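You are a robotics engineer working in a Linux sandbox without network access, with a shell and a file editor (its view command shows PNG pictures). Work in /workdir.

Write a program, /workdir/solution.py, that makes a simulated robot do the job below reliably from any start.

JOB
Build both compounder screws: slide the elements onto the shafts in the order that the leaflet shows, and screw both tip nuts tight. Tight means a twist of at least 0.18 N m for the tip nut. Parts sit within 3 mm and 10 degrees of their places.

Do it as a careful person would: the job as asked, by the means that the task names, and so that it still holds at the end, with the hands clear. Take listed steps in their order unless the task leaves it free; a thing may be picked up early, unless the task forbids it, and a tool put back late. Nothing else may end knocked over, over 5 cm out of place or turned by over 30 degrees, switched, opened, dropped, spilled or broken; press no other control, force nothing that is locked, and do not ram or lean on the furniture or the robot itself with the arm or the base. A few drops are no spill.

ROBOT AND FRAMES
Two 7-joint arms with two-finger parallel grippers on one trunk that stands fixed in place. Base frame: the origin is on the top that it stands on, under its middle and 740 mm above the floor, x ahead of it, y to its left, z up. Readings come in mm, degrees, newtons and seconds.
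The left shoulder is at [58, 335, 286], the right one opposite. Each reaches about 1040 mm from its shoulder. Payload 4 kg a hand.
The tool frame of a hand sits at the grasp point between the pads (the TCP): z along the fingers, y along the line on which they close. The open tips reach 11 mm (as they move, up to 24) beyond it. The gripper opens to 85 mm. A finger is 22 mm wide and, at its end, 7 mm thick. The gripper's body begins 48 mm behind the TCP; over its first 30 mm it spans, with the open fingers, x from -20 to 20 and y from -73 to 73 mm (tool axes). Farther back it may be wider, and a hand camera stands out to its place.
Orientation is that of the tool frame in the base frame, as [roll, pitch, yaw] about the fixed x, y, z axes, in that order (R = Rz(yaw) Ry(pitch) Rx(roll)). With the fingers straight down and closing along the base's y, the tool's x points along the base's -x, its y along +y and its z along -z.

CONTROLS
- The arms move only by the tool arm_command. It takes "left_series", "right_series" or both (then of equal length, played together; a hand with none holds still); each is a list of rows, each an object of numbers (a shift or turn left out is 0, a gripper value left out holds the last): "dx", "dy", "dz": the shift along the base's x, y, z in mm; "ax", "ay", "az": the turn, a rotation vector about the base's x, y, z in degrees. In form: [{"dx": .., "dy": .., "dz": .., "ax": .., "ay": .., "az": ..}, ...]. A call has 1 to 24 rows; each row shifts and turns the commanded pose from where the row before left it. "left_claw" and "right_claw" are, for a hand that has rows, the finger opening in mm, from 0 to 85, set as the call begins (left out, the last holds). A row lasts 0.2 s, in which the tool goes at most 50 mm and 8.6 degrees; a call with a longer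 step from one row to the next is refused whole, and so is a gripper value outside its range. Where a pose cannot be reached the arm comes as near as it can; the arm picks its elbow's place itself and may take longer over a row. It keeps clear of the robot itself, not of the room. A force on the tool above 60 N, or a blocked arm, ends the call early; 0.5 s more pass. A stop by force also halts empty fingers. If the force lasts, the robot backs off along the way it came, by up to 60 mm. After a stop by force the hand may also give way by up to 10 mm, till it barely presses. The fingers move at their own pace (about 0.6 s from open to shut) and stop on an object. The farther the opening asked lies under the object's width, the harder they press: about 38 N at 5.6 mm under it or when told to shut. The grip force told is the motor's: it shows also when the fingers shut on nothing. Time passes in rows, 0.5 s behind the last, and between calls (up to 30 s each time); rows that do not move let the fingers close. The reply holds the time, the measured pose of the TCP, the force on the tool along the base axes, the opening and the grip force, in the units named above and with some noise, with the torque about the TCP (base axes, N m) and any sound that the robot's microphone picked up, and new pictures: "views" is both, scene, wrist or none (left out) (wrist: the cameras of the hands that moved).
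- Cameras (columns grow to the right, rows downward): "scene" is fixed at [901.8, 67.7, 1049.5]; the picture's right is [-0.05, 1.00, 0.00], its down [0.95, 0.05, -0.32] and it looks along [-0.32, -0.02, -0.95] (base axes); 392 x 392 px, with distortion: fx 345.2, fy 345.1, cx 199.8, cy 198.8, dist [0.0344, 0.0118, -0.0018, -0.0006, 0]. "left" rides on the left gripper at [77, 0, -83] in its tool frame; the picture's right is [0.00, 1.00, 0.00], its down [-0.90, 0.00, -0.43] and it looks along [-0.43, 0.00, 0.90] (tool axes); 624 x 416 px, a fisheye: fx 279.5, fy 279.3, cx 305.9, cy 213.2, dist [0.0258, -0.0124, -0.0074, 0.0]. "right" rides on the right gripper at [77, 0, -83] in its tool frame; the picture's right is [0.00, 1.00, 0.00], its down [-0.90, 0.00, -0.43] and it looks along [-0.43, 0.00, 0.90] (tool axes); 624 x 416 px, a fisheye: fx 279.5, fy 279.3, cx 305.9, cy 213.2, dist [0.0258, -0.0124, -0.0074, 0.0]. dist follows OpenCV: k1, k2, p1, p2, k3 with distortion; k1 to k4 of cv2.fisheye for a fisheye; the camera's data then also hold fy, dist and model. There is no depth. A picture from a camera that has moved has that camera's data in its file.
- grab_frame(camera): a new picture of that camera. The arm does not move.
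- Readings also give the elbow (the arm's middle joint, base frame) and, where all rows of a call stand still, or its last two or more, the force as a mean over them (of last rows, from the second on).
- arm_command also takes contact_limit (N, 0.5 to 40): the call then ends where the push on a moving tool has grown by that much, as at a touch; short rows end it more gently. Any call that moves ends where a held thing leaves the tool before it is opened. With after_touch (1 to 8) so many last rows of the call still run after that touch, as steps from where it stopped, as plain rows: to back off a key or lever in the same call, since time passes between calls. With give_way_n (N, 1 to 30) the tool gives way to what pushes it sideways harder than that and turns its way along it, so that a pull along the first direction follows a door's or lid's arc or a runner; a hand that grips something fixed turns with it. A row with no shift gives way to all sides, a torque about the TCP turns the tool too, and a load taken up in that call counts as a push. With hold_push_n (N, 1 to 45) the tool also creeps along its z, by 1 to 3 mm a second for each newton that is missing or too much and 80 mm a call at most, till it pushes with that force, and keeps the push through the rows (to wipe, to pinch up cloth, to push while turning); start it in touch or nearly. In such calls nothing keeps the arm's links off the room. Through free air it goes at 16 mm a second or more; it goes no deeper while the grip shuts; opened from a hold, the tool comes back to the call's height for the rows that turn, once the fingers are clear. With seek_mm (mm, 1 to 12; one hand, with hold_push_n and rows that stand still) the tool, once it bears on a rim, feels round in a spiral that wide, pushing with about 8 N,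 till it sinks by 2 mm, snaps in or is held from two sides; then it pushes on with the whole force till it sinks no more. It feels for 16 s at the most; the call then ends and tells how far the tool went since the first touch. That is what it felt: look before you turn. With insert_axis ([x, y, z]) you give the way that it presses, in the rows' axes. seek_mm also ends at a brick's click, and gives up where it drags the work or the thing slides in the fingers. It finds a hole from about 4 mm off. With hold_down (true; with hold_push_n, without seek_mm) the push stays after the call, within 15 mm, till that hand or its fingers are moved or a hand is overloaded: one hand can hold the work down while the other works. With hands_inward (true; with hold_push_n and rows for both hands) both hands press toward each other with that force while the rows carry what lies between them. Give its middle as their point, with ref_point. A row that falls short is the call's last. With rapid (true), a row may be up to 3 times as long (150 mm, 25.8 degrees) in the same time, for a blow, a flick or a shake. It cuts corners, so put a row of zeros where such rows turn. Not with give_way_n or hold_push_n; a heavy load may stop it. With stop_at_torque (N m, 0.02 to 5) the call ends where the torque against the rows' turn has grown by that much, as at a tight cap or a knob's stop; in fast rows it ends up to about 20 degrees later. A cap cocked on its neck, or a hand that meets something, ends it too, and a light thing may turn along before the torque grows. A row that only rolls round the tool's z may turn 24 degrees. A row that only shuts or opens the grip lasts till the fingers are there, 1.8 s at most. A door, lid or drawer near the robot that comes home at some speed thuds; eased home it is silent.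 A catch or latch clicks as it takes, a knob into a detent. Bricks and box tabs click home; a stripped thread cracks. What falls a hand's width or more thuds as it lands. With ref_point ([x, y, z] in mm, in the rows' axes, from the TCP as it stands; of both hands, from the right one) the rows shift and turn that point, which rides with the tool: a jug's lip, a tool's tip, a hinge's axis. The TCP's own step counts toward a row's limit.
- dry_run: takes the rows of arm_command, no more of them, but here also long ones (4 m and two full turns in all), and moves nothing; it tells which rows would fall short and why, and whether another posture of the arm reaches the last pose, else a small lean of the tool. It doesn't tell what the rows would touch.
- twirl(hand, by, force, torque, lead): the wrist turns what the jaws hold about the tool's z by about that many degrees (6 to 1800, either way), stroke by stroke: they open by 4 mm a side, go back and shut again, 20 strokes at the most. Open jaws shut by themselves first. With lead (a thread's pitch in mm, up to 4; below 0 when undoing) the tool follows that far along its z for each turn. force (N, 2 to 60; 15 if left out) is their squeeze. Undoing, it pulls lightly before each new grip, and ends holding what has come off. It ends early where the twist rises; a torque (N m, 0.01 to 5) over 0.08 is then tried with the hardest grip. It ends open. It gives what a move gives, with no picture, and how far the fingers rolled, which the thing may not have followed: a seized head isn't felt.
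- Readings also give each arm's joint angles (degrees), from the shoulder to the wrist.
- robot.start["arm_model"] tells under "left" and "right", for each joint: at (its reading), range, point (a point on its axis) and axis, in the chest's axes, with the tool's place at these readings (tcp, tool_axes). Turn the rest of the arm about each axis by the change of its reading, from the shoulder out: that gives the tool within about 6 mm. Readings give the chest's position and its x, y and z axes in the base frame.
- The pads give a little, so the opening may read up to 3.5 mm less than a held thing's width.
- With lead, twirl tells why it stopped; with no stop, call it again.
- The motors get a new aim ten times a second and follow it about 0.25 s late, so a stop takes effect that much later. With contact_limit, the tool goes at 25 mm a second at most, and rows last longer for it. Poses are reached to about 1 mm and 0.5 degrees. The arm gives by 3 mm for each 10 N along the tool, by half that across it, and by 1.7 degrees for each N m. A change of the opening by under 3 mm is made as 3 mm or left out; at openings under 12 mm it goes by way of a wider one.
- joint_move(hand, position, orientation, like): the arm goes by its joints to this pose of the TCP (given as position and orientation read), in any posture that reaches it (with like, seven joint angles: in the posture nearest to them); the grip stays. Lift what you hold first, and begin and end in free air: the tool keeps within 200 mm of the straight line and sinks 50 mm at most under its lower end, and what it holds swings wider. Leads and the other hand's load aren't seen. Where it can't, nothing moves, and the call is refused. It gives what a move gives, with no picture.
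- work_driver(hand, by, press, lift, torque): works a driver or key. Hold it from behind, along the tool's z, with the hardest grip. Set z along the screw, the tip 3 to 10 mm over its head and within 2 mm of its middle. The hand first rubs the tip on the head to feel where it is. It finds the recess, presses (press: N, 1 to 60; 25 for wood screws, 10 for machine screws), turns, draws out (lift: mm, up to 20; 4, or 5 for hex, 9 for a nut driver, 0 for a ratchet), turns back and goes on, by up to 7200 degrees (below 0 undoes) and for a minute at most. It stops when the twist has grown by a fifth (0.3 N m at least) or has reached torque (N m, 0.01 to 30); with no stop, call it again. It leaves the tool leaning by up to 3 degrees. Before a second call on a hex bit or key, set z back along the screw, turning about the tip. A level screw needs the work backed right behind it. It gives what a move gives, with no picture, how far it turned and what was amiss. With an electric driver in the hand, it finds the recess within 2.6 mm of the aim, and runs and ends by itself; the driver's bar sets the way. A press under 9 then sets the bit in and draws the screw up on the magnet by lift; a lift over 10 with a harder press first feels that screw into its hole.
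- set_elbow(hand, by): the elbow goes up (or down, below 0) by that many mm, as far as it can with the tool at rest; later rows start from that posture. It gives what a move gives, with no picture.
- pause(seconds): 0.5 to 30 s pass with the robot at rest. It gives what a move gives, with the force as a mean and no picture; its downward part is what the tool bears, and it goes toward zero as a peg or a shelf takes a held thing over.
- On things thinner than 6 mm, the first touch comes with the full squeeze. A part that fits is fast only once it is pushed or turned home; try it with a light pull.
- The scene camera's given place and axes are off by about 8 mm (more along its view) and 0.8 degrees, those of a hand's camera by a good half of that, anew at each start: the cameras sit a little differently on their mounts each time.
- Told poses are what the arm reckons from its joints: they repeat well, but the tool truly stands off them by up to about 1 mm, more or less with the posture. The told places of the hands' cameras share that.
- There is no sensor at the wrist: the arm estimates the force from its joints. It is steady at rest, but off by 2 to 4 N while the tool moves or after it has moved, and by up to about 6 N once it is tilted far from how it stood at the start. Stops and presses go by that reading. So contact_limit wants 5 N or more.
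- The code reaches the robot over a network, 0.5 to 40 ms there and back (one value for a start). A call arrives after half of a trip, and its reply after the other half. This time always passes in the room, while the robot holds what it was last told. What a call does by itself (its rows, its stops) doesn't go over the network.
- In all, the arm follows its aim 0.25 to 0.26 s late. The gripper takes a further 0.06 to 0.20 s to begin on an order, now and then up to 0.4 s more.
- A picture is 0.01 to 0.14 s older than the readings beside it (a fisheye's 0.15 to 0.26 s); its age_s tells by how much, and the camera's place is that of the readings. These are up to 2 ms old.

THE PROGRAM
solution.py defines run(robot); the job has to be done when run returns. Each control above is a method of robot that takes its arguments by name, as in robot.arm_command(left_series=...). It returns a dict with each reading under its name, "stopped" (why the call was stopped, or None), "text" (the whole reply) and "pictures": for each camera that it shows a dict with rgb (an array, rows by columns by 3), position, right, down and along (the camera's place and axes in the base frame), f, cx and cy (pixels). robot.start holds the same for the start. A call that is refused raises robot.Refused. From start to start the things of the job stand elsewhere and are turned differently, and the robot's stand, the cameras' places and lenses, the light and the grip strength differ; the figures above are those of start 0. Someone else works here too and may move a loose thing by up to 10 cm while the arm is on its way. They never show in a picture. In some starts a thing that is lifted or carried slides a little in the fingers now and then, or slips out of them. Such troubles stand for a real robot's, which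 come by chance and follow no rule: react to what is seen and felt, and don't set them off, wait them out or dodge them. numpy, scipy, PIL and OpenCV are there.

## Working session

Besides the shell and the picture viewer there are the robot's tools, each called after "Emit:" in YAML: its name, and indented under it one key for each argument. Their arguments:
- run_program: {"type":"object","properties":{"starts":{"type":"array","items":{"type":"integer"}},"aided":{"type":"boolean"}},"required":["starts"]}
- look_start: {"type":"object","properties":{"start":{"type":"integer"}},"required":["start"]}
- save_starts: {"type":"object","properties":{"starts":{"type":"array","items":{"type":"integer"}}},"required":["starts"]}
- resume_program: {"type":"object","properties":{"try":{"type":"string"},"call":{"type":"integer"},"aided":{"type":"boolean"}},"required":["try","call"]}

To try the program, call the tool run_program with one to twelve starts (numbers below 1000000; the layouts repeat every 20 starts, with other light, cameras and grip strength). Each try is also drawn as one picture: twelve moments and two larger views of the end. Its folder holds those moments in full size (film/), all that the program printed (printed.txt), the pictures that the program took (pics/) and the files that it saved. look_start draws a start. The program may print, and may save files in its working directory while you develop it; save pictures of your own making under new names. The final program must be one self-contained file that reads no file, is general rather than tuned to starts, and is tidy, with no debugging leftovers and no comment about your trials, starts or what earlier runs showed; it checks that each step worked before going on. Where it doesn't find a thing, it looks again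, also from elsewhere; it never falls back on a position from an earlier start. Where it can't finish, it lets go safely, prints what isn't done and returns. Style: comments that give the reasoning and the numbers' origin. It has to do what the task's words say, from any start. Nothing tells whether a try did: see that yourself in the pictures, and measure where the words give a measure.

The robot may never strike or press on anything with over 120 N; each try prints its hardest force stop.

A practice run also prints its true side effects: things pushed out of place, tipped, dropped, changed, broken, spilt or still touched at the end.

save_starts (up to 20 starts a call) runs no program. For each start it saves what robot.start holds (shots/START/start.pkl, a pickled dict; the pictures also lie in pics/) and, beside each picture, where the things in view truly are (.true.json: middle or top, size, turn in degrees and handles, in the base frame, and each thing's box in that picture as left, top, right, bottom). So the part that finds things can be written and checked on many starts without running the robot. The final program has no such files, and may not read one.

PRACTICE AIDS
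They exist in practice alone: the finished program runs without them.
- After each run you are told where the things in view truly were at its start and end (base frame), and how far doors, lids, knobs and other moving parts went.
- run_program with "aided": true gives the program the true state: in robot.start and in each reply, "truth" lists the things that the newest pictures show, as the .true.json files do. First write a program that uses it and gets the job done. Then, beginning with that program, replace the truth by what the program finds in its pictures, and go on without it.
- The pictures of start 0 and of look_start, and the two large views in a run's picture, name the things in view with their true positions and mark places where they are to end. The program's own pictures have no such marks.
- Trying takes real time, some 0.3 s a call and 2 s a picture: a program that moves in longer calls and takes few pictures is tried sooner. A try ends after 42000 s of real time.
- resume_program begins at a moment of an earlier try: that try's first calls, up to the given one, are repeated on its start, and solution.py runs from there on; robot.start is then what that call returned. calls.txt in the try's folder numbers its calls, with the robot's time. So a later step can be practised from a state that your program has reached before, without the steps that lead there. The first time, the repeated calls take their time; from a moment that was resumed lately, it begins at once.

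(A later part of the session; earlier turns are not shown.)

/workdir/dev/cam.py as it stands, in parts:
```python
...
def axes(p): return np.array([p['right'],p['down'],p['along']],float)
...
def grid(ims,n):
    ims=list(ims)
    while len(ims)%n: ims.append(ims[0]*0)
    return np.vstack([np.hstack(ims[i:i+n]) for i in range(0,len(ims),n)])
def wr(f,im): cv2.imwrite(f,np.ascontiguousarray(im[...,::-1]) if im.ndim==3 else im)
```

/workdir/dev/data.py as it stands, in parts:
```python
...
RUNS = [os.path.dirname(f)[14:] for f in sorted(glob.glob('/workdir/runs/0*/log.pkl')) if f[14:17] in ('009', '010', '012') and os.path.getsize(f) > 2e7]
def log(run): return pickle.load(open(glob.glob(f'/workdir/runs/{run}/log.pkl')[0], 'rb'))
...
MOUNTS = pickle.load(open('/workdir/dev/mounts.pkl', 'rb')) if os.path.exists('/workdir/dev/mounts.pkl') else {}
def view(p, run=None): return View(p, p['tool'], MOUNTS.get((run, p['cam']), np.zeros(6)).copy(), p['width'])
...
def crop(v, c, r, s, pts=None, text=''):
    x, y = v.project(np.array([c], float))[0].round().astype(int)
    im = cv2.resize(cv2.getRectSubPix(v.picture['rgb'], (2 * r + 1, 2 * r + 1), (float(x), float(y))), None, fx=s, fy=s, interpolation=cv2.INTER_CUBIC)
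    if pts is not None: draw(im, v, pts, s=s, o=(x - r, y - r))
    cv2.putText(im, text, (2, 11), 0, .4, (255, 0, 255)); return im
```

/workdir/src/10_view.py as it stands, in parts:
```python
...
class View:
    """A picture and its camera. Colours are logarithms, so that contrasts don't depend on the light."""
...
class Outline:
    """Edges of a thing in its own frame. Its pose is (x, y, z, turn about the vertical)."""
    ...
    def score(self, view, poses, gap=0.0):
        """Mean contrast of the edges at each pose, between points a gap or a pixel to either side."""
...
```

```bash
cd /workdir && ls runs/012_start228 runs/012_start228/film v | head -80 && cat dev/e6.py dev/t_over.py dev/cam.py dev/calib_truth.py
```

```text
runs/012_start228:
calls.txt
film
film.png
log.pkl
pics
printed.txt
solution.py

runs/012_start228/film:
00_0s.png
01_19s.png
02_54s.png
03_82s.png
04_108s.png
05_144s.png
06_207s.png
07_258s.png
08_322s.png
09_398s.png
10_651s.png
11_699s.png

v:
a.png
lay.png
sc0.png
sc12.png
sc18.png
sc6.png
def solve(arm, pose):
    s = np.sign(arm.model['axis'][0, 2]); R0 = arm.chain(np.zeros(7))[1]
    A = tool_axes(pose); w = pose[:3] - arm.reach * A[:, 2] - arm.shoulder
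    q4 = np.arccos(np.clip((w @ w - arm.upper ** 2 - arm.fore ** 2) / (2 * arm.upper * arm.fore), -1, 1))
    q2 = np.arctan2(np.hypot(*w[:2]), w[2]) - np.arctan2(arm.fore * np.sin(q4), arm.upper + arm.fore * np.cos(q4))
    q1 = np.arctan2(w[1], w[0])
    W = Rotation.from_euler('ZY', [q1, q2 + q4]).as_matrix().T @ A @ R0.T
    e = Rotation.from_matrix(W).as_euler('ZYZ')
    return np.degrees([s * q1, q2, 0, q4, s * e[0], e[1], s * e[2]])
def run(robot):
    import time
    np.set_printoptions(precision=1, suppress=True, linewidth=200)
    bench = Bench(); L, R = bench.arms = [Arm(robot, bench, s) for s in ('left', 'right')]
    print(L.chain(np.zeros(7))[1], R.chain(np.zeros(7))[1], R.chain(np.zeros(7))[2])
    def jm(a, pose):
        pose = np.array(pose, float); q = solve(a, pose); t = a.reply['time_s']; q0 = a.read('joint angles'); w = time.time()
        try:
            r = a.call('joint_move', hand=a.side, position=pose[:3].tolist(), orientation=[180, -pose[4], float(wrap(pose[3]))], like=q.tolist())
            print(pose, 'dt %.1f real %.1f' % (r['time_s'] - t, time.time() - w), 'dq', abs(a.read('joint angles') - q0).max().round(), 'err', a.read('joint angles') - q, a.read('position') - pose[:3], r['stopped'], {k: v for k, v in r.items() if not k.startswith(('left_', 'right_', 'chest', 'time', 'text', 'pic', 'truth', 'stopped', 'arm_m')) and 'allow' not in k})
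            a.call('arm_command', **{a.side + '_series': [{'dx': 0}]}); print('    settled', a.read('position') - pose[:3], a.read('orientation'))
        except robot.Refused as e: print(pose, 'REFUSED', e)
    jm(L, [450, 540, 380, 30, 0])
    for p in ([450, -540, 350, -30, 0], [455, -540, 350, -30, 0], [480, -540, 330, -30, 0], [400, -300, 120, 90, 20], [400, -300, 120, -150, 0], [141, -227, 110, 50, -30], [400, -200, 300, 0, 0], [595, -180, 90, 0, 0], [640, 150, 90, 0, 0], [640, 150, 300, 0, 0], [545, -11, 100, 0, 0]): jm(R, p)
    print(' ' * 2500)
from data import *
def tr(L):
    s=things(L,'stand')[0]; t=things(L,'leaf')
    return np.array([*s['centre'][:2],0,s['yaw']]), t and np.r_[(t[0]['centre']+heading(t[0]['yaw']-90.)*93)[:2],0,t[0]['yaw']-90], [np.array([*T['centre'][:2],0,T['yaw']]) for T in things(L,'tray')]
def err(a,b,per): d=a-b; return np.array([d[0],d[1],wrap(d[3],per)]).round(1)
if __name__=='__main__':
  for r in RUNS:
    L=log(r); v=view([p for p in L if p['tag']=='park' and p['cam']=='scene'][0]); S,F,T=tr(L); t0=time.time()
    s,a=PLATE_OUTLINE.fit([v],(550,0,0,0),(400,600,0,90),20)
    f,b=PANEL_OUTLINE.fit([v],(450,0,0,0),(450,650,0,180),20); f2,c=SHEET_OUTLINE.fit([v],f,(25,25,0,12),6)
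    t,d=TRAY_OUTLINE.fit([v],(550,0,0,0),(450,650,0,45),22)
    print(r[-3:],err(s,S,180),a.round(2),err(f,F,360),b.round(2),err(f2,F,360),c.round(2),min([err(t,x,90) for x in T],key=np.linalg.norm),d.round(2),round(time.time()-t0,1))
import numpy as np, cv2
def axes(p): return np.array([p['right'],p['down'],p['along']],float)
def project(p,X):
    c=(np.asarray(X,float)-p['position'])@axes(p).T
    k=p['dist']
    if p['model']=='fisheye':
        r=np.hypot(c[...,0],c[...,1])+1e-9; t=np.arctan2(r,c[...,2])
        d=t*(1+k[0]*t**2+k[1]*t**4+k[2]*t**6+k[3]*t**8)/r
        x,y=c[...,0]*d,c[...,1]*d
    else:
        a,b=c[...,0]/c[...,2],c[...,1]/c[...,2]; r2=a*a+b*b
        d=1+k[0]*r2+k[1]*r2**2+k[4]*r2**3
        x=a*d+2*k[2]*a*b+k[3]*(r2+2*a*a); y=b*d+k[2]*(r2+2*b*b)+2*k[3]*a*b
    return np.stack([p['f']*x+p['cx'],p['fy']*y+p['cy']],-1)
def plane(p,o,u,v,w,h,s):
    a,b=np.meshgrid(np.arange(-w/2,w/2,s),np.arange(-h/2,h/2,s))
    X=np.array(o)+a[...,None]*np.array(u)+b[...,None]*np.array(v)
    m=project(p,X).astype(np.float32)
    return cv2.remap(p['rgb'],m[...,0],m[...,1],cv2.INTER_CUBIC)
def grid(ims,n):
    ims=list(ims)
    while len(ims)%n: ims.append(ims[0]*0)
    return np.vstack([np.hstack(ims[i:i+n]) for i in range(0,len(ims),n)])
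def wr(f,im): cv2.imwrite(f,np.ascontiguousarray(im[...,::-1]) if im.ndim==3 else im)
from data import *
bore=lambda h: polygon(ring(7).clip([-9,-5],[9,5]),h,1.2)
M={}
for r in RUNS:
    L=log(r)
    for cam in('left','right'):
      m=np.zeros(12)
      for it in (0,1):
        obs=[]
        for p in L:
            if p['cam']!=cam or p['tag'] not in('look','hover','grip','survey'): continue
            v=view(p); v.mount=m[:6]
            for k,f,tilt in parts(p):
                if k=='nut' or tilt or f[2]>5: continue
                if p['tag']!='survey' and np.linalg.norm(f[:3]-p['foot'])>3: continue
                if p['tag']=='survey' and np.isnan(v.colours(f[None,:3]+UP*HEIGHT[k])).any(): continue
                b,s=bore(HEIGHT[k]).fit([v],f,(5,5,0,0) if it else (18,18,0,0),1.2)
                if s>.25: obs.append((v,f[:3]+UP*HEIGHT[k],v.project(b[None,:3]+UP*HEIGHT[k])[0],k,p['tag'],f))
        def res(m):
            m=np.r_[m,np.zeros(12-len(m))]; out=[]
            for v,X,px,*_ in obs:
                v.mount=m[:6]; c=np.array([v.picture['cx'],v.picture['cy']]); out.append((v.project(X[None]+m[6:9])[0]-c)*(1+m[9]/100)+c+m[10:]-px)
            return np.ravel(out)
        def sol(n):
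            m=least_squares(res,np.zeros(n)+.1,loss='soft_l1').x; m=least_squares(res,m,loss='cauchy').x; return m,np.median(np.linalg.norm(res(m).reshape(-1,2),axis=1)).round(2)
        m,e=sol(6)
      m10,e10=sol(10)
      M[r,cam]=m10[:6]+[0,0,m10[8],0,0,0]; print(r[-3:],cam[0],m.round(1),e,sol(9)[1],e10,sol(12)[1],m10.round(1))
pickle.dump(M,open('dev/mounts.pkl','wb'))
```

View /workdir/start0/pics/000_scene.png

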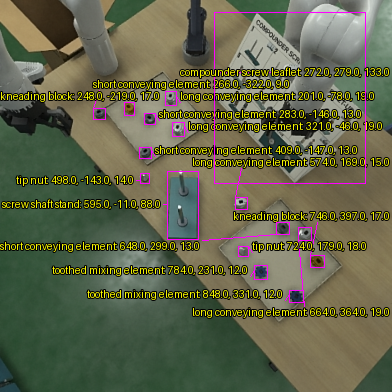

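```bash
cd /workdir && cat > /tmp/a.py <<'E'
import sys; sys.path.insert(0,'dev')
from data import *
L=log('012_start228')
print([(p['tag'],p['cam'][0]) for p in L][:40])
S=[p for p in L if p['cam']!='scene']
i=[k for k,p in enumerate(S) if p['tag']=='look'][4]
wr('v/a.png',grid([p['rgb'] for p in S[i:i+7]]+[S[5]['rgb'],S[9]['rgb']],3))
E
python /tmp/a.py; cat dev/t_blob.py dev/t_blob2.py
```

```text
[('start', 's'), ('start', 'l'), ('start', 'r'), ('park', 'l'), ('park', 'r'), ('park', 's'), ('survey', 'l'), ('survey', 'l'), ('survey', 'l'), ('survey', 'l'), ('survey', 'r'), ('survey', 'r'), ('survey', 'r'), ('survey', 'r'), ('look', 'r'), ('hover', 'r'), ('grip', 'r'), ('stand', 'r'), ('over', 'r'), ('on', 'r'), ('check', 'r'), ('look', 'r'), ('hover', 'r'), ('grip', 'r'), ('stand', 'r'), ('over', 'r'), ('on', 'r'), ('check', 'r'), ('look', 'r'), ('hover', 'r'), ('grip', 'r'), ('stand', 'r'), ('over', 'r'), ('on', 'r'), ('check', 'r'), ('look', 'r'), ('hover', 'r'), ('grip', 'r'), ('stand', 'r'), ('over', 'r')]
from data import *
ims=[];R=[]
for r in RUNS:
    L=log(r); b=Bench(); b.trays=[(*t['centre'][:2],t['yaw']) for t in things(L,'tray')]
    for cam in('left','right'):
        P=[p for p in L if p['tag']=='survey' and p['cam']==cam]; V=[view(p,r) for p in P]
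        T=min(things(L,'tray'),key=lambda t:np.linalg.norm(t['centre']-np.mean([v.place for v in V],0)))
        A=parts(L[0]); m=np.arange(-280,280); feet=(lattice(m,m,[0])+[*T['centre'][:2],0]).reshape(560,560,3).astype(np.float32); feet[...,2]=4*(b.beyond_rim(feet)<0)
        hue=odd_hue(V,feet+np.float32(UP*15)); row=[hue]
        for k in HEIGHT:
            s,t=PART_OUTLINE[k].scan(V,feet)
            if k in('long','nut'): row.append(s.clip(0)*3)
            pk=(s==ndimage.maximum_filter(s,25))&(s>.03)
            for i,j in zip(*np.nonzero(pk)):
                a=min(A,key=lambda a:np.linalg.norm(a[1][:2]-feet[i,j,:2])); d=np.linalg.norm(a[1][:2]-feet[i,j,:2]); f=np.r_[feet[i,j],t[i,j]]
                c=np.array([np.nanmedian(v.colours(place(np.c_[ring(1,16)*[11,8.5],np.full(16,HEIGHT[k] if k!='nut' else 16)],f)),0)-np.nanmedian(v.colours(place(np.c_[ring(40,32),np.zeros(32)],f)),0) for v in V])
                c=np.nanmedian(c,0)
                R.append((r[-3:]+cam[0],k,a[0] if d<20 else 'none',d,s[i,j],hue[i,j],c.mean(),warmth(c),wrap(t[i,j]-a[1][3],180),tuple(a[1][:2]),tuple(f)))
        ims.append(np.hstack(row).clip(0,1)[::2,::2]*255)
pickle.dump(R,open('/tmp/R.pkl','wb'))
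wr('v/a.png',grid(ims[12:18],2).astype(np.uint8))
import pickle,numpy as np
np.set_printoptions(precision=2,suppress=True,linewidth=200)
R=pickle.load(open('/tmp/R.pkl','rb'))
K=['long','short','kneading','toothed','nut']
for k in K:
    X=np.array([x[3:9] for x in R if x[1]==k==x[2] and x[3]<4]); print(k,len(X))
    for n,c in zip(('d','score','hue','bright','warm','yaw'),X.T): print('   ',n,np.percentile(c,[0,5,50,95,100]),end='')
    F=sorted([x for x in R if x[1]==k and x[2]=='none'],key=lambda x:-x[4]); print('\n  false',np.array([x[4:6] for x in F[:4]]).ravel(),'hue>.3',[(x[0],*np.round(x[4:8],2).tolist()) for x in F if x[5]>.3][:4])
    print('  beaten',[(x[0],y[1],round(float(x[4]),2),round(float(y[4]),2)) for x in R if x[1]==k==x[2] and x[3]<4 for y in R if y[0]==x[0] and y[9]==x[9] and y[3]<20 and y[4]>x[4]][:10])
```

View /workdir/v/a.png

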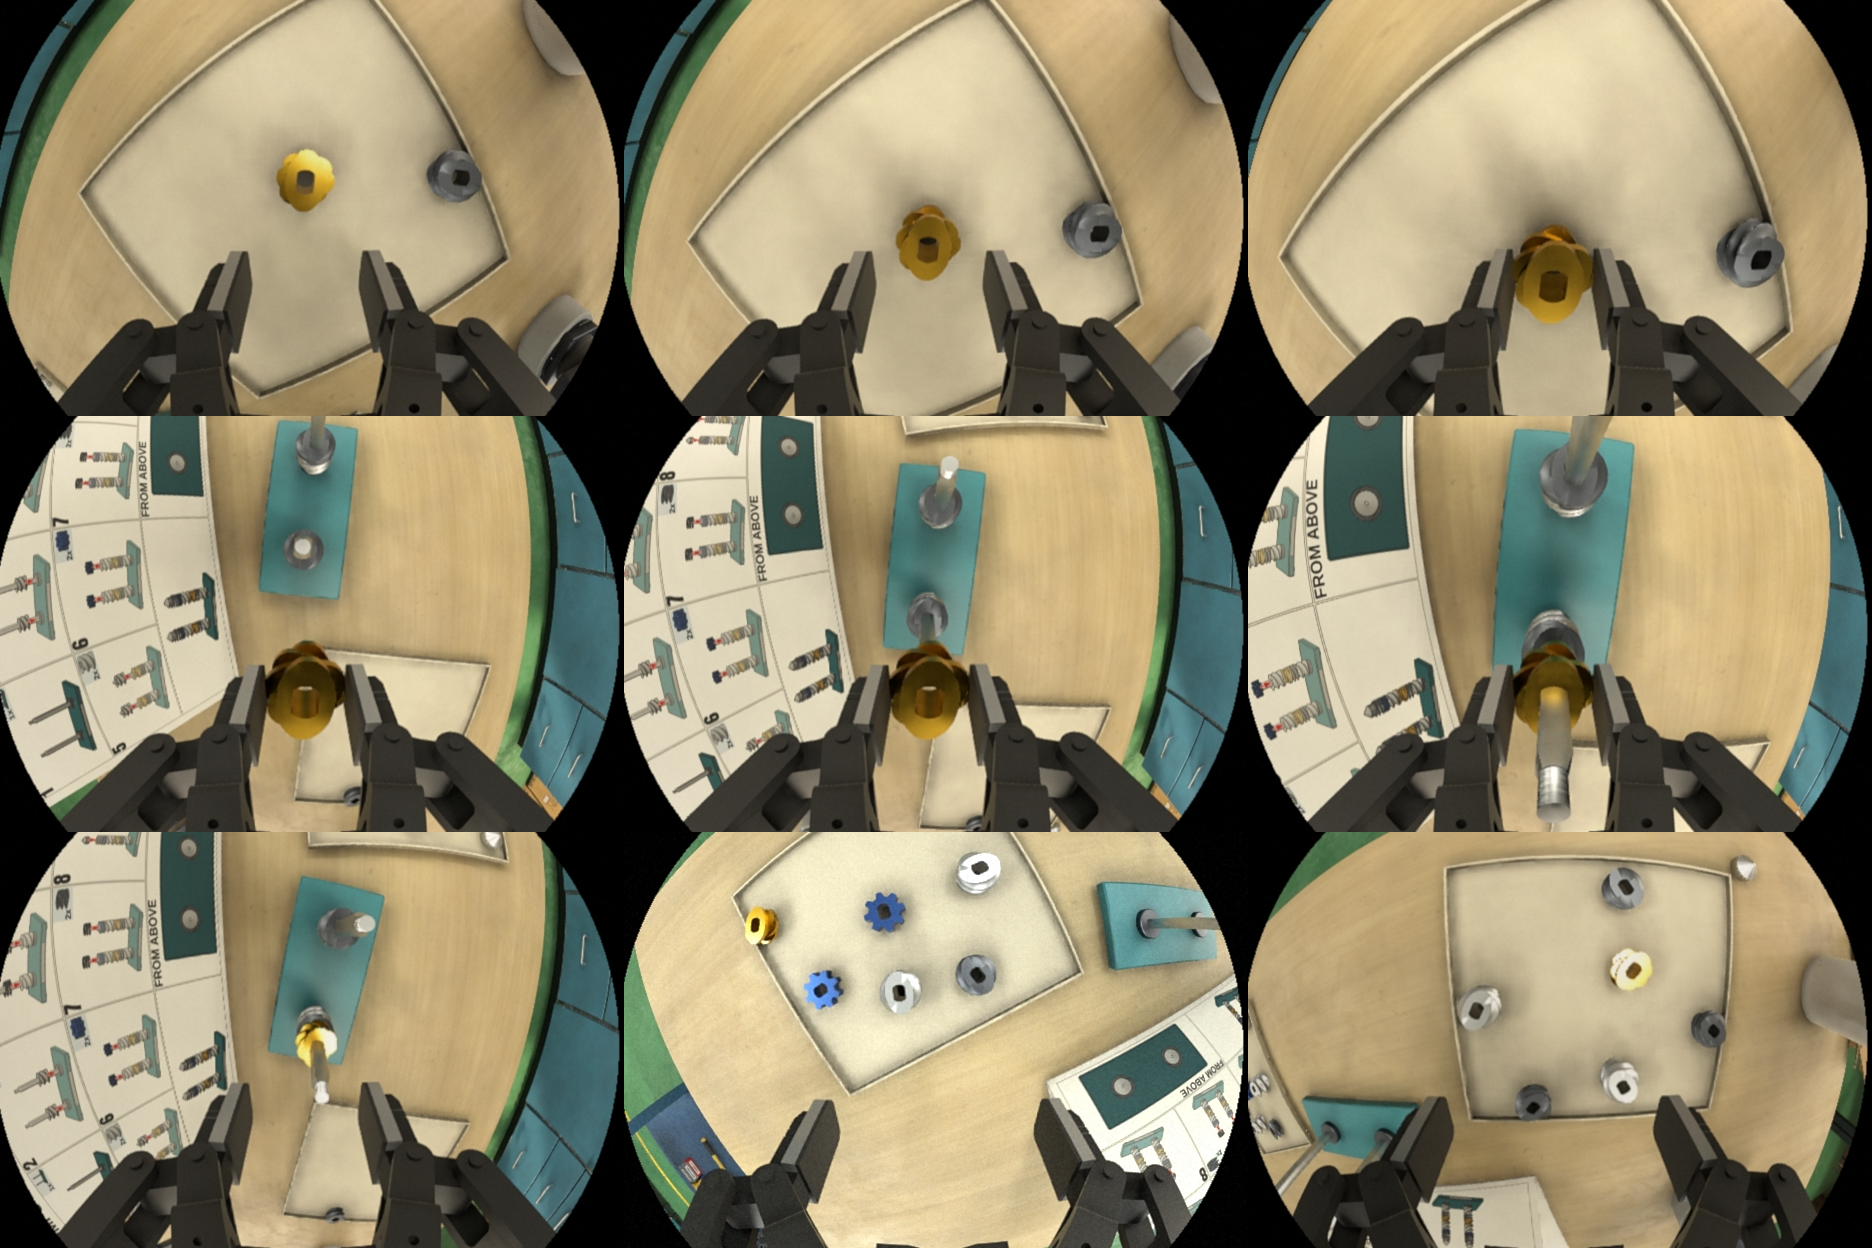

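```bash
cd /workdir && cat > /tmp/a.py <<'E'
import sys; sys.path.insert(0,'dev')
from data import *
def finger(half,tip,th=7):
    E=[((-11,0,0),(11,0,0)),((11,0,0),(11,th,0)),((11,th,0),(11,th,-18)),((-11,0,0),(-11,0,-36))]
    return np.vstack([(np.linspace(a,b,6)+[0,half,tip])*[1,s,1] for a,b in E for s in(-1,1)])
ims=[]
for r in RUNS[4:8]:
    L=log(r)
    for tag,tip in(('survey',11),('look',22)):
        p=[p for p in L if p['tag']==tag][0]; v=view(p,r); h=p['width']/2
        for s in(-1,1):
            ims.append(crop(v,v.tool[0]+v.tool[1]@[0,s*(h+3),tip-12],45,4,v.tool[0]+finger(h,tip)@v.tool[1].T,str(p['width'])))
wr('v/a.png',grid(ims[:12],4))
E
python /tmp/a.py
```

```text
(no output)
```

View /workdir/v/a.png

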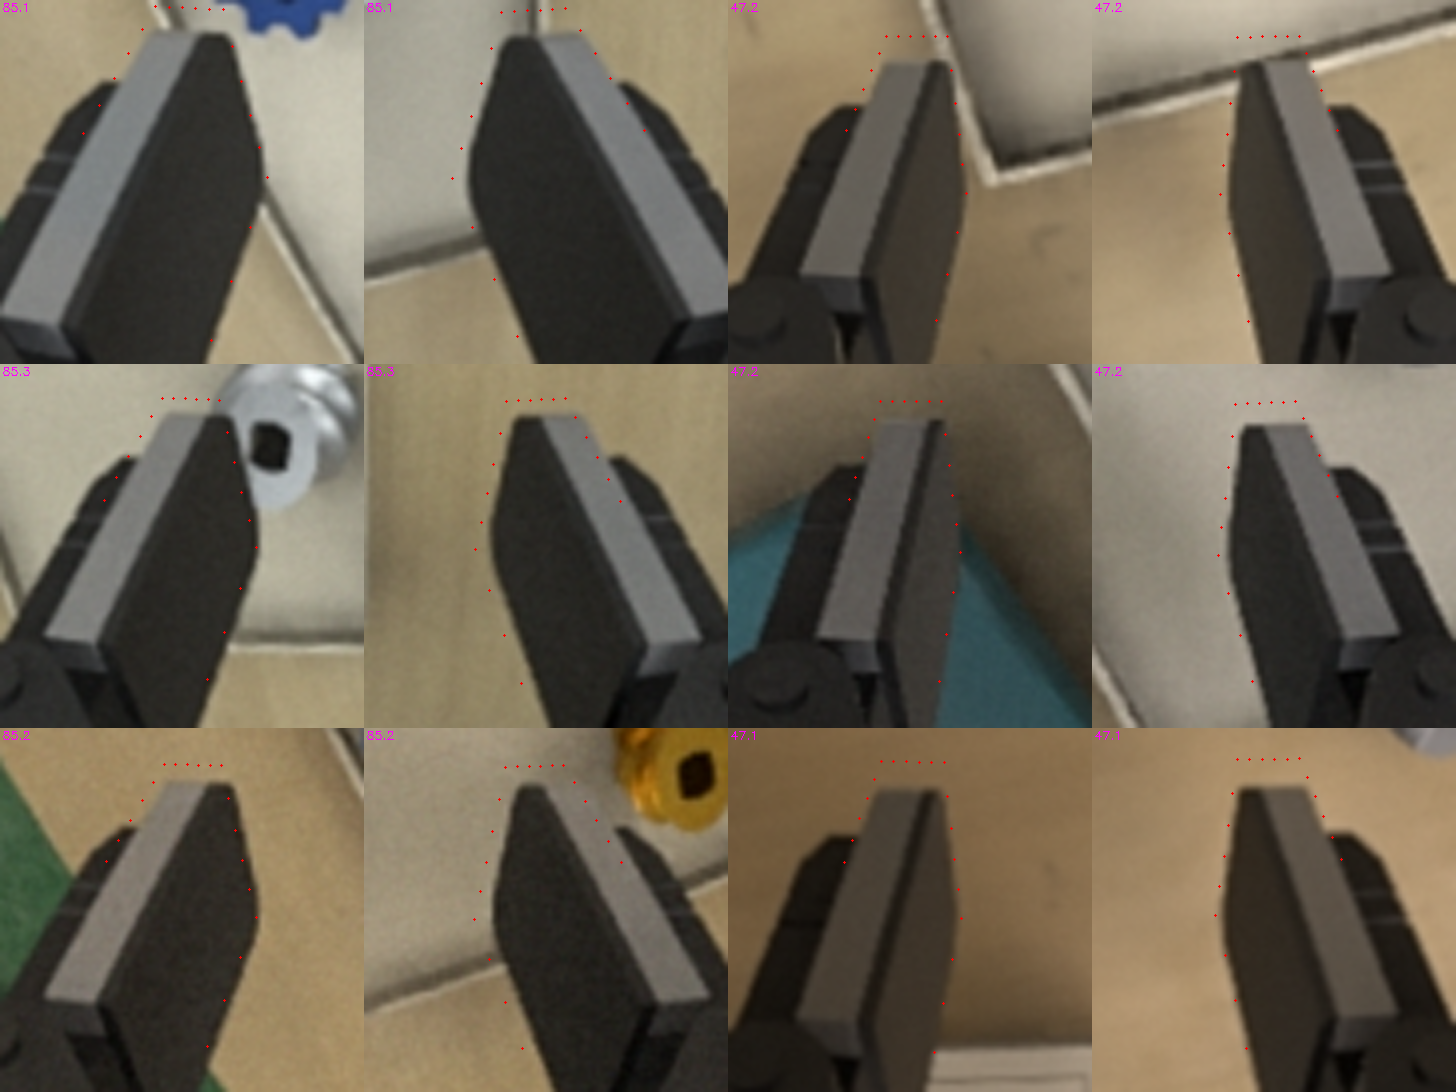

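```bash
cd /workdir && cat > /tmp/a.py <<'E'
import sys; sys.path.insert(0,'dev')
from data import *
def dark_edge(inner, outer): return np.tanh((outer-inner).mean(-1)/1.0)
def tips(half,tip,axes):
    E=[((-11,0,0),(11,0,0),(0,-1,0)),((11,0,0),(11,6.5,0),(.7,0,.7)),((11,6.5,0),(11,6.5,-8),(0,1,0)),((-11,0,0),(-11,0,-30),(0,-1,0))]
    P=np.vstack([(np.linspace(a,b,12)[1:-1]+[0,half,tip])*[1,s,1] for a,b,n in E for s in(-1,1)])
    N=np.vstack([np.tile(np.array(n)*[1,s,1],(10,1)) for a,b,n in E for s in(-1,1)])
    return Outline(P@axes.T,N@axes.T,np.ones(len(P)),dark_edge)
D=[];E=[]
for r in RUNS:
    L=log(r)
    for cam in('left','right'):
        out=[];o2=[]
        for p in [p for p in L if p['tag'] in('survey','park') and p['cam']==cam]:
            for m,o in((np.zeros(6),out),(MOUNTS[r,cam],o2)):
                v=View(p); v.tool=p['tool']; v.mount=m; A=p['tool'][1]
                f,s=tips(42.5,7.5,A).fit([v],(*p['tool'][0],0),(15,15,24,0),2.5)
                o.append(np.r_[-(f[:3]-p['tool'][0])@A,s])
        out=np.array(out); d=np.median(out,0)[:3]-MOUNTS[r,cam][:3]; D.append(d); E.append(np.median(o2,0)[:3])
        print(r[-3:],cam[0],MOUNTS[r,cam].round(1),d.round(1),E[-1].round(1),np.ptp(out,axis=0)[:3].round(1),out[:,3].min().round(2))
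print(np.mean(D,0),np.std(D,0),np.mean(E,0),np.std(E,0))
E
time python /tmp/a.py
```

```text
t25 l [-0.5  2.4 -2.7 -0.  -0.3 -0.2] [ 0.8 -0.5 -3.8] [ 4.3  0.8 -6.1] [6.8 4.1 6.4] 0.25
t25 r [-1.5 -0.8 -3.   0.2  0.   0.1] [ 1.1 -0.2 -1.2] [ 0.1  0.4 -1. ] [6.8 4.3 6.6] 0.22
116 l [-2.3  0.8 -4.8 -0.3 -0.3  0.1] [ 0.8  0.1 -3. ] [ 1.  -0.1 -1.7] [3.6 4.4 7.6] 0.23
116 r [ 4.6  6.   4.7 -0.  -0.2 -0.4] [ 0.4  0.1 -2.2] [ 0.7 -0.7 -1.6] [5.8 4.2 6.3] 0.21
t46 l [-1.9  3.4  1.9 -0.3  0.3 -0.3] [ 0.7 -0.4 -1.6] [ 0.3 -1.4 -2.2] [7.7 5.1 6.5] 0.24
t46 r [-5.8 -4.6  6.7 -0.  -0.  -0.3] [-0.4  0.7 -2.6] [-0.6 -0.2 -2.8] [19.2 10.6 21.9] 0.2
t67 l [ 2.4  4.9  3.1 -0.  -0.3 -0.2] [-0.3  0.1 -2.6] [ 0.2 -0.3 -2.2] [1.6 2.5 2.7] 0.25
t67 r [-1.1 -1.7 -1.9 -0.2 -0.1  0.5] [ 0.1 -0.4 -0. ] [ 0.1  0.3 -1.6] [4.4 3.2 5.6] 0.29
141 l [-5.4 -3.8 13.9 -0.3 -0.5 -0.1] [ 0.2  0.1 -2.8] [ 0.8 -0.6 -2.4] [5.1 2.8 4.8] 0.17
141 r [-3.3  0.5  1.3 -0.3  0.1 -0.2] [ 0.9  0.7 -2.2] [-0.6  0.2 -2.8] [5.5 2.4 5.1] 0.23
162 l [ 3.7  1.7 -3.3 -0.3 -0.3  0.2] [-0.4  0.8 -2.2] [ 0.   0.3 -2.1] [2.  2.6 2.4] 0.25
162 r [ 0.8 -3.7  0.8 -0.8  0.1  0.9] [ 3.5 -0.2 -4.7] [ 0.3  0.6 -2.1] [11.4  8.1 16.4] 0.22
183 l [-0.5 -0.4 -6.2 -0.3 -0.7 -0. ] [-1.6  1.3 -1.6] [-0.9  0.8 -0.3] [4.8 1.3 6.2] 0.23
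183 r [-0.4 -2.3  4.9  0.4 -0.4  0. ] [-0.6 -0.7 -2.1] [-0.1 -0.1 -1.6] [7.2 1.2 2.8] 0.2
204 l [ 4.1  0.8 -3.1  0.2 -0.7  0.1] [ 2.2 -0.9 -6. ] [ 3.2 -1.4 -5.2] [ 6.1 10.4 18.4] 0.18
204 r [ 3.8  2.2 -3.5 -0.2 -0.7 -0.2] [-0.5  0.7 -2.2] [ 0.6  0.1 -1.3] [5.7 2.4 5.8] 0.23
228 l [-1.8 -2.4  5.9  0.1 -0.2  0.3] [ 0.3 -1.4 -2.9] [ 0.6 -0.9 -2.9] [6.2 2.5 5. ] 0.22
228 r [-5.4  0.3  8.9 -0.3  0.1  0.2] [ 0.3  0.2 -3.3] [ 0.5  0.  -3.3] [5.1 3.  3.9] 0.22
249 l [ 5.9  3.1  1.6 -0.2  0.1  0.2] [-0.3  0.1 -1. ] [-0.2  0.  -1.3] [6.6 2.9 5.3] 0.23
249 r [-3.3 -0.1  6.4 -0.1  0.3 -0.5] [ 0.1  0.7 -3.3] [-0.4  0.4 -3.3] [3.7 4.7 7.9] 0.24
270 l [ 0.3  1.4 -1.6  0.1 -0.5 -0.5] [-0.4  0.9 -3. ] [ 0.4  0.2 -2.2] [2.7 2.1 2.9] 0.28
270 r [-3.3 -0.8  0.9  0.3 -0.7 -0. ] [-1.6 -0.4 -1.6] [-0.2 -0.   0.2] [4.9 3.3 7.3] 0.21
291 l [-3.  -1.4  5.   0.4 -0.  -0.2] [ 2.6  0.3 -3.7] [ 3.1  0.5 -3.6] [9.  3.5 3.7] 0.21
291 r [-1.9  2.9 -2.9 -0.3  0.1 -0. ] [-0.5  0.5 -1.6] [-0.5 -0.2 -1.7] [1.5 1.5 1.9] 0.22
313 l [  6.8  -3.1 -14.5  -0.2  -0.5  -0. ] [-0.8 -0.6 -0.9] [ 0.5 -1.4 -0.4] [3.2 2.4 3. ] 0.24
313 r [-2.4  0.9 -2.1 -0.6 -0.2  0.1] [-0.1  0.6 -1.4] [ 0.5 -0.3 -0.2] [8.  4.1 5.5] 0.22
334 l [ 6.6 -1.1 -2.5 -0.1 -0.3 -0.3] [-0.8  0.3 -3.5] [ 2.3 -0.4 -6.2] [3.4 3.3 5.3] 0.3
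334 r [-1.2 -4.1 11.9 -0.   0.  -0.3] [-0.3  0.4 -2.8] [-0.5  0.6 -2.8] [17.1  9.8 17.5] 0.2
[ 0.19  0.1  -2.5 ] [1.12 0.62 1.21] [ 0.55 -0.09 -2.31] [1.22 0.62 1.55]
real	0m15.529s
user	0m14.807s
sys	0m1.558s
```

```bash
cd /workdir && cat > /tmp/a.py <<'E'
import sys; sys.path.insert(0,'dev')
from data import *
from scipy.optimize import minimize
def dark_edge(inner, outer): return np.tanh((outer-inner).mean(-1)/1.0)
def tips(half,tip,axes,w=11,th=6.5,lean=0):
    E=[((-w,0,0),(w,0,0),(0,-1,0)),((w,0,0),(w,th,0),(.8,0,.6)),((w,th,0),(w,th,-8),(0,1,0)),((-w,0,0),(-w,lean,-30),(0,-1,0))]
    P=np.vstack([(np.linspace(a,b,12)[1:-1]+[0,half,tip])*[1,s,1] for a,b,n in E for s in(-1,1)])
    N=np.vstack([np.tile(np.array(n)*[1,s,1],(10,1)) for a,b,n in E for s in(-1,1)])
    return Outline(P@axes.T,N@axes.T,np.ones(len(P)),dark_edge)
D=[]
for r in RUNS:
    L=log(r)
    for cam in('left','right'):
        out=[]
        for p in [p for p in L if p['tag'] in('survey',) and p['cam']==cam]:
            v=View(p); v.tool=p['tool']; v.mount=MOUNTS[r,cam]; A=p['tool'][1]
            x=np.array([0,0,0,11,6.5,0.]); 
            for gap in(2,1,.5):
                f=lambda x:-tips(42.5,9.5,A,*x[3:]).score(v,np.r_[p['tool'][0]+A@x[:3],0],gap)[0]
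                s=minimize(f,x,method='Nelder-Mead',options=dict(initial_simplex=np.vstack([x,x+np.eye(6)*gap]),xatol=.02,fatol=1e-4)); x=s.x
            out.append(np.r_[x,-s.fun])
        D.append(np.median(out,0)); print(r[-3:],cam[0],D[-1].round(2),np.ptp(out,axis=0).round(1))
print(np.mean(D,0),np.std(D,0))
E
time python /tmp/a.py
```

```text
t25 l [-1.24 -0.06  1.29  9.53  5.42  0.01  0.54] [2.3 2.2 0.3 0.6 9.6 1.1 0.2]
t25 r [-0.64  0.05 -0.23  9.41  5.5  -0.12  0.5 ] [1.4 1.8 0.5 0.3 5.3 0.5 0.2]
116 l [-0.61  0.02  1.27  9.63  5.43 -0.09  0.51] [2.5 3.1 0.6 0.2 5.2 0.3 0.1]
116 r [-0.8   0.11  0.81  9.39  2.96 -0.11  0.5 ] [0.9 1.3 0.6 0.3 5.3 0.4 0.1]
t46 l [-0.68  0.21  1.25  9.47  5.57 -0.26  0.53] [3.2 2.7 0.6 0.3 5.2 0.5 0.1]
t46 r [-0.    0.26  0.61  9.53  2.94 -0.19  0.56] [1.4 1.2 0.5 0.2 0.2 0.4 0.1]
t67 l [-0.5   0.12  0.63  9.42  5.61 -0.23  0.56] [1.7 2.4 0.3 0.3 5.3 0.3 0.1]
t67 r [-0.43 -0.41  0.21  9.71  5.53  0.09  0.54] [1.2 1.3 0.3 0.4 5.3 0.4 0.1]
141 l [-1.05 -0.12  0.25  9.46  3.13 -0.08  0.56] [1.5 1.4 0.2 0.3 5.3 0.3 0.2]
141 r [-0.43  0.11  0.66  9.46  5.59 -0.24  0.56] [0.7 1.1 0.6 0.2 5.2 0.4 0.2]
162 l [-0.22  0.31  0.58  9.48  2.9  -0.08  0.56] [2.3 2.3 0.3 0.4 5.3 0.6 0.1]
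162 r [-0.55  0.13  0.51  9.5   8.02  0.02  0.48] [ 4.7  1.2  1.   3.6 14.1  0.4  0.1]
183 l [ 0.12 -0.05 -0.12  9.59  5.13 -0.07  0.5 ] [2.9 3.  0.2 0.1 5.2 0.3 0.2]
183 r [-0.23  0.24 -0.15  9.41  5.5  -0.16  0.52] [1.5 1.2 0.4 0.2 5.3 0.3 0.1]
204 l [ 0.19  0.17 -0.25  9.44  5.3   0.13  0.39] [2.  1.9 0.4 0.4 5.5 0.3 0.2]
204 r [-0.14  0.06  0.61  9.82  7.8  -0.27  0.42] [1.9 0.9 0.5 2.3 5.4 1.9 0.4]
228 l [-0.87  0.25  1.06  9.41  3.09 -0.18  0.57] [2.2 1.7 0.2 0.6 5.2 0.7 0.1]
228 r [-1.16  0.37  1.43  9.49  5.62 -0.14  0.51] [1.1 1.  0.2 0.2 7.5 0.3 0.2]
249 l [-0.54  0.22  0.41  9.4   2.94 -0.18  0.54] [2.1 2.4 0.8 0.6 5.4 0.5 0.2]
249 r [-0.34 -0.01  1.21  9.43  3.04 -0.24  0.56] [1.4 1.2 0.5 0.5 5.3 0.6 0.1]
270 l [-0.81  0.15  0.49  9.58  8.1  -0.1   0.54] [1.7 2.1 0.7 0.4 5.1 0.5 0.3]
270 r [ 0.28  0.12 -0.86  9.47  2.99 -0.19  0.55] [0.8 1.4 0.4 0.3 5.3 0.5 0.2]
291 l [-0.68  0.25  1.44  9.65  3.07  0.1   0.56] [2.6 1.8 0.2 0.4 0.1 0.8 0.1]
291 r [-0.06  0.19  0.17  9.59  2.92  0.01  0.6 ] [1.2 0.9 0.4 0.4 0.1 0.5 0.1]
313 l [ 0.1   0.11 -0.01  9.38  5.38 -0.1   0.44] [2.5 2.3 0.3 0.5 5.2 0.9 0.1]
313 r [-0.13 -0.11  0.02  9.49  6.28 -0.17  0.4 ] [3.7 1.4 0.5 2.9 8.1 0.2 0.3]
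334 l [ 0.23  0.24  1.3   9.47  5.52 -0.1   0.54] [1.9 2.2 0.6 0.1 5.3 0.3 0.2]
334 r [-0.53 -0.09  0.7   9.55  3.05  0.01  0.59] [1.1 1.4 0.4 0.2 5.5 0.4 0.2]
[-0.42  0.1   0.55  9.51  4.8  -0.11  0.52] [0.41 0.16 0.59 0.1  1.63 0.11 0.05]
real	0m25.045s
user	0m23.698s
sys	0m1.062s
```

```bash
cd /workdir && cat > /tmp/b.py <<'E'
import sys; sys.path.insert(0,'dev')
from data import *
L=log('010_start116'); P=[p for p in L if p['cam']=='left']
ref=None
for p in P[:14]:
    t,A=p['tool']; g=np.log(p['rgb'].mean(-1).astype(np.float32)+10)[330:400,20:190]
    ref=g if ref is None else ref
    print(p['tag'],((p['position']-t)@A).round(2),(np.array(p['along'])@A).round(4).tolist(),(np.array(p['right'])@A).round(4).tolist(),p['width'],np.round(cv2.phaseCorrelate(ref,g)[0],2))
print({k:v for k,v in P[3].items() if k not in('rgb','truth')})
E
python /tmp/b.py
```

```text
start [ 77.76  -0.7  -82.44] [-0.429, 0.0004, 0.9033] [-0.0007, 1.0, -0.0008] 85.3 [ 0. -0.]
park [ 75.51   0.38 -82.56] [-0.4311, -0.0008, 0.9023] [0.0, 0.9999, 0.001] 85.3 [-0.06  0.03]
park [ 75.95   0.68 -82.54] [-0.4317, 0.0004, 0.9021] [-0.0004, 1.0, -0.0007] 85.3 [-0.12 -0.1 ]
survey [ 77.89   0.27 -82.37] [-0.4287, 0.0005, 0.9034] [0.0003, 1.0, -0.0003] 85.3 [-0.11  0.06]
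survey [ 77.41   1.48 -82.72] [-0.4312, 0.0012, 0.9023] [0.0003, 1.0, -0.0012] 85.3 [-0.02  0.06]
survey [ 75.55   0.29 -82.52] [-0.4311, -0.0007, 0.9024] [-0.0014, 1.0, 0.0002] 85.3 [-0.16 -0.07]
survey [ 76.86  -1.35 -82.28] [-0.429, -0.0009, 0.9033] [-0.0002, 1.0, 0.0009] 85.3 [ 0.06 -0.08]
look [ 76.23  -1.25 -82.5 ] [-0.4297, -0.0009, 0.903] [-0.0, 1.0, 0.001] 47.2 [-0.42  0.26]
hover [ 76.33  -0.95 -82.34] [-0.4302, -0.0021, 0.9028] [-0.0009, 0.9999, 0.002] 47.2 [-0.26  0.26]
grip [ 76.23  -1.11 -82.54] [-0.4306, -0.001, 0.9026] [-0.0008, 1.0001, 0.0007] 34.8 [-0.45 -0.01]
stand [ 77.81   1.13 -82.53] [-0.4302, 0.0006, 0.9028] [-0.0008, 1.0, -0.001] 34.8 [-0.07 -0.19]
over [ 77.44   1.12 -82.5 ] [-0.4301, 0.0013, 0.9028] [0.0001, 1.0, -0.0014] 34.8 [0.16 0.16]
on [ 77.72   0.92 -82.53] [-0.4305, 0.0017, 0.9027] [-0.0012, 1.0, -0.0026] 34.3 [0.27 0.1 ]
check [ 77.32   1.14 -82.51] [-0.431, 0.0012, 0.9023] [0.0006, 1.0, -0.001] 47.2 [0.15 0.28]
{'position': array([626.5, 307.7, 260.7]), 'right': array([-0.67,  0.74,  0.  ]), 'down': array([0.71, 0.64, 0.27]), 'along': array([ 0.2 ,  0.19, -0.96]), 'f': 279.5, 'cx': 305.9, 'cy': 213.2, 'fy': 279.3, 'dist': array([ 0.03, -0.01, -0.01,  0.  ]), 'model': 'fisheye', 'age_s': 0.249, 'cam': 'left', 'tag': 'survey', 'tool': (array([673.4, 350.1, 166.6]), array([[-0.73, -0.67, -0.12],
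       [-0.66,  0.74, -0.11],
       [ 0.17,  0.  , -0.99]])), 'width': 85.3}
```

```bash
cd /workdir && cat > /tmp/b.py <<'E'
import sys; sys.path.insert(0,'dev')
from data import *
for r in RUNS[1:9]:
  L=log(r)
  for cam in('left','right'):
    P=[p for p in L if p['cam']==cam]
    M=np.vstack([np.c_[p['tool'][1],np.eye(3)] for p in P]); y=np.concatenate([p['position']-p['tool'][0] for p in P])
    x=np.linalg.lstsq(M,y,rcond=None)[0]
    G=[];h=[]
    for p in P:
        if p['tag'] in('stand','over','grip') and p['width']>20:
            t,A=p['tool']; c=min([np.array(q['centre']) for q in p['truth']],key=lambda c:np.linalg.norm(c-t)); G.append(A[:2,1]); h.append((t-c)@A[:,1])
    e=np.linalg.lstsq(np.array(G),h,rcond=None)[0] if G else 0
    print(r[-3:],cam[0],x[:3],'cam-tool',x[3:],(M@x-y).reshape(-1,3).std(0),'tool-true',e,np.std(np.array(G)@e-h).round(2) if G else 0)
E
python /tmp/b.py
```

```text
116 l [ 76.9    0.05 -83.23] cam-tool [-0.92 -0.8  -0.75] [0.14 0.14 0.15] tool-true [0.2  0.58] 0.32
116 r [ 76.84  -0.01 -82.87] cam-tool [-0.36 -0.56  0.51] [0.17 0.16 0.16] tool-true [-0.51 -0.15] 0.31
t46 l [ 76.91  -0.   -83.02] cam-tool [-0.1  -1.46 -0.65] [0.18 0.16 0.12] tool-true [-0.02  0.34] 0.3
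t46 r [ 76.85   0.01 -82.95] cam-tool [ 0.19 -0.77  0.52] [0.13 0.17 0.15] tool-true [-0.39  0.32] 0.28
t67 l [ 76.89   0.02 -83.04] cam-tool [-1.12  0.66 -0.62] [0.13 0.13 0.14] tool-true [ 0.54 -0.07] 0.36
t67 r [ 76.86  -0.03 -82.78] cam-tool [-0.68  0.24  0.62] [0.15 0.15 0.13] tool-true [0.1  0.37] 0.31
141 l [ 76.9   -0.03 -82.88] cam-tool [-0.86  0.43 -0.27] [0.17 0.15 0.14] tool-true [ 0.17 -0.82] 0.36
141 r [ 76.82  -0.03 -82.67] cam-tool [-0.49  0.08  0.57] [0.14 0.2  0.15] tool-true [ 0.26 -0.09] 0.26
162 l [ 76.91  -0.04 -83.2 ] cam-tool [-0.62  0.85 -0.63] [0.13 0.14 0.16] tool-true [ 0.06 -0.6 ] 0.2
162 r [ 76.83   0.02 -82.84] cam-tool [-0.45  0.36  0.52] [0.18 0.15 0.14] tool-true [ 0.76 -0.17] 0.36
183 l [ 76.93   0.01 -82.76] cam-tool [-0.62  1.24 -0.33] [0.15 0.16 0.13] tool-true [-0.13 -0.05] 0.28
183 r [ 76.92  -0.   -83.53] cam-tool [-0.47  0.57 -0.12] [0.18 0.16 0.16] tool-true [0.03 0.03] 0.27
204 l [ 76.91  -0.03 -83.11] cam-tool [-0.64  0.74 -0.47] [0.16 0.15 0.15] tool-true [ 0.2  -0.62] 0.3
204 r [ 76.86  -0.02 -82.95] cam-tool [-0.43  0.3   0.35] [0.15 0.15 0.18] tool-true [0.17 0.36] 0.26
228 l [ 76.89  -0.   -83.13] cam-tool [-1.03  0.54 -0.63] [0.15 0.17 0.14] tool-true [-0.25 -0.07] 0.29
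228 r [ 76.85   0.05 -82.92] cam-tool [-0.63  0.12  0.43] [0.14 0.14 0.15] tool-true [0.19 0.12] 0.27
```

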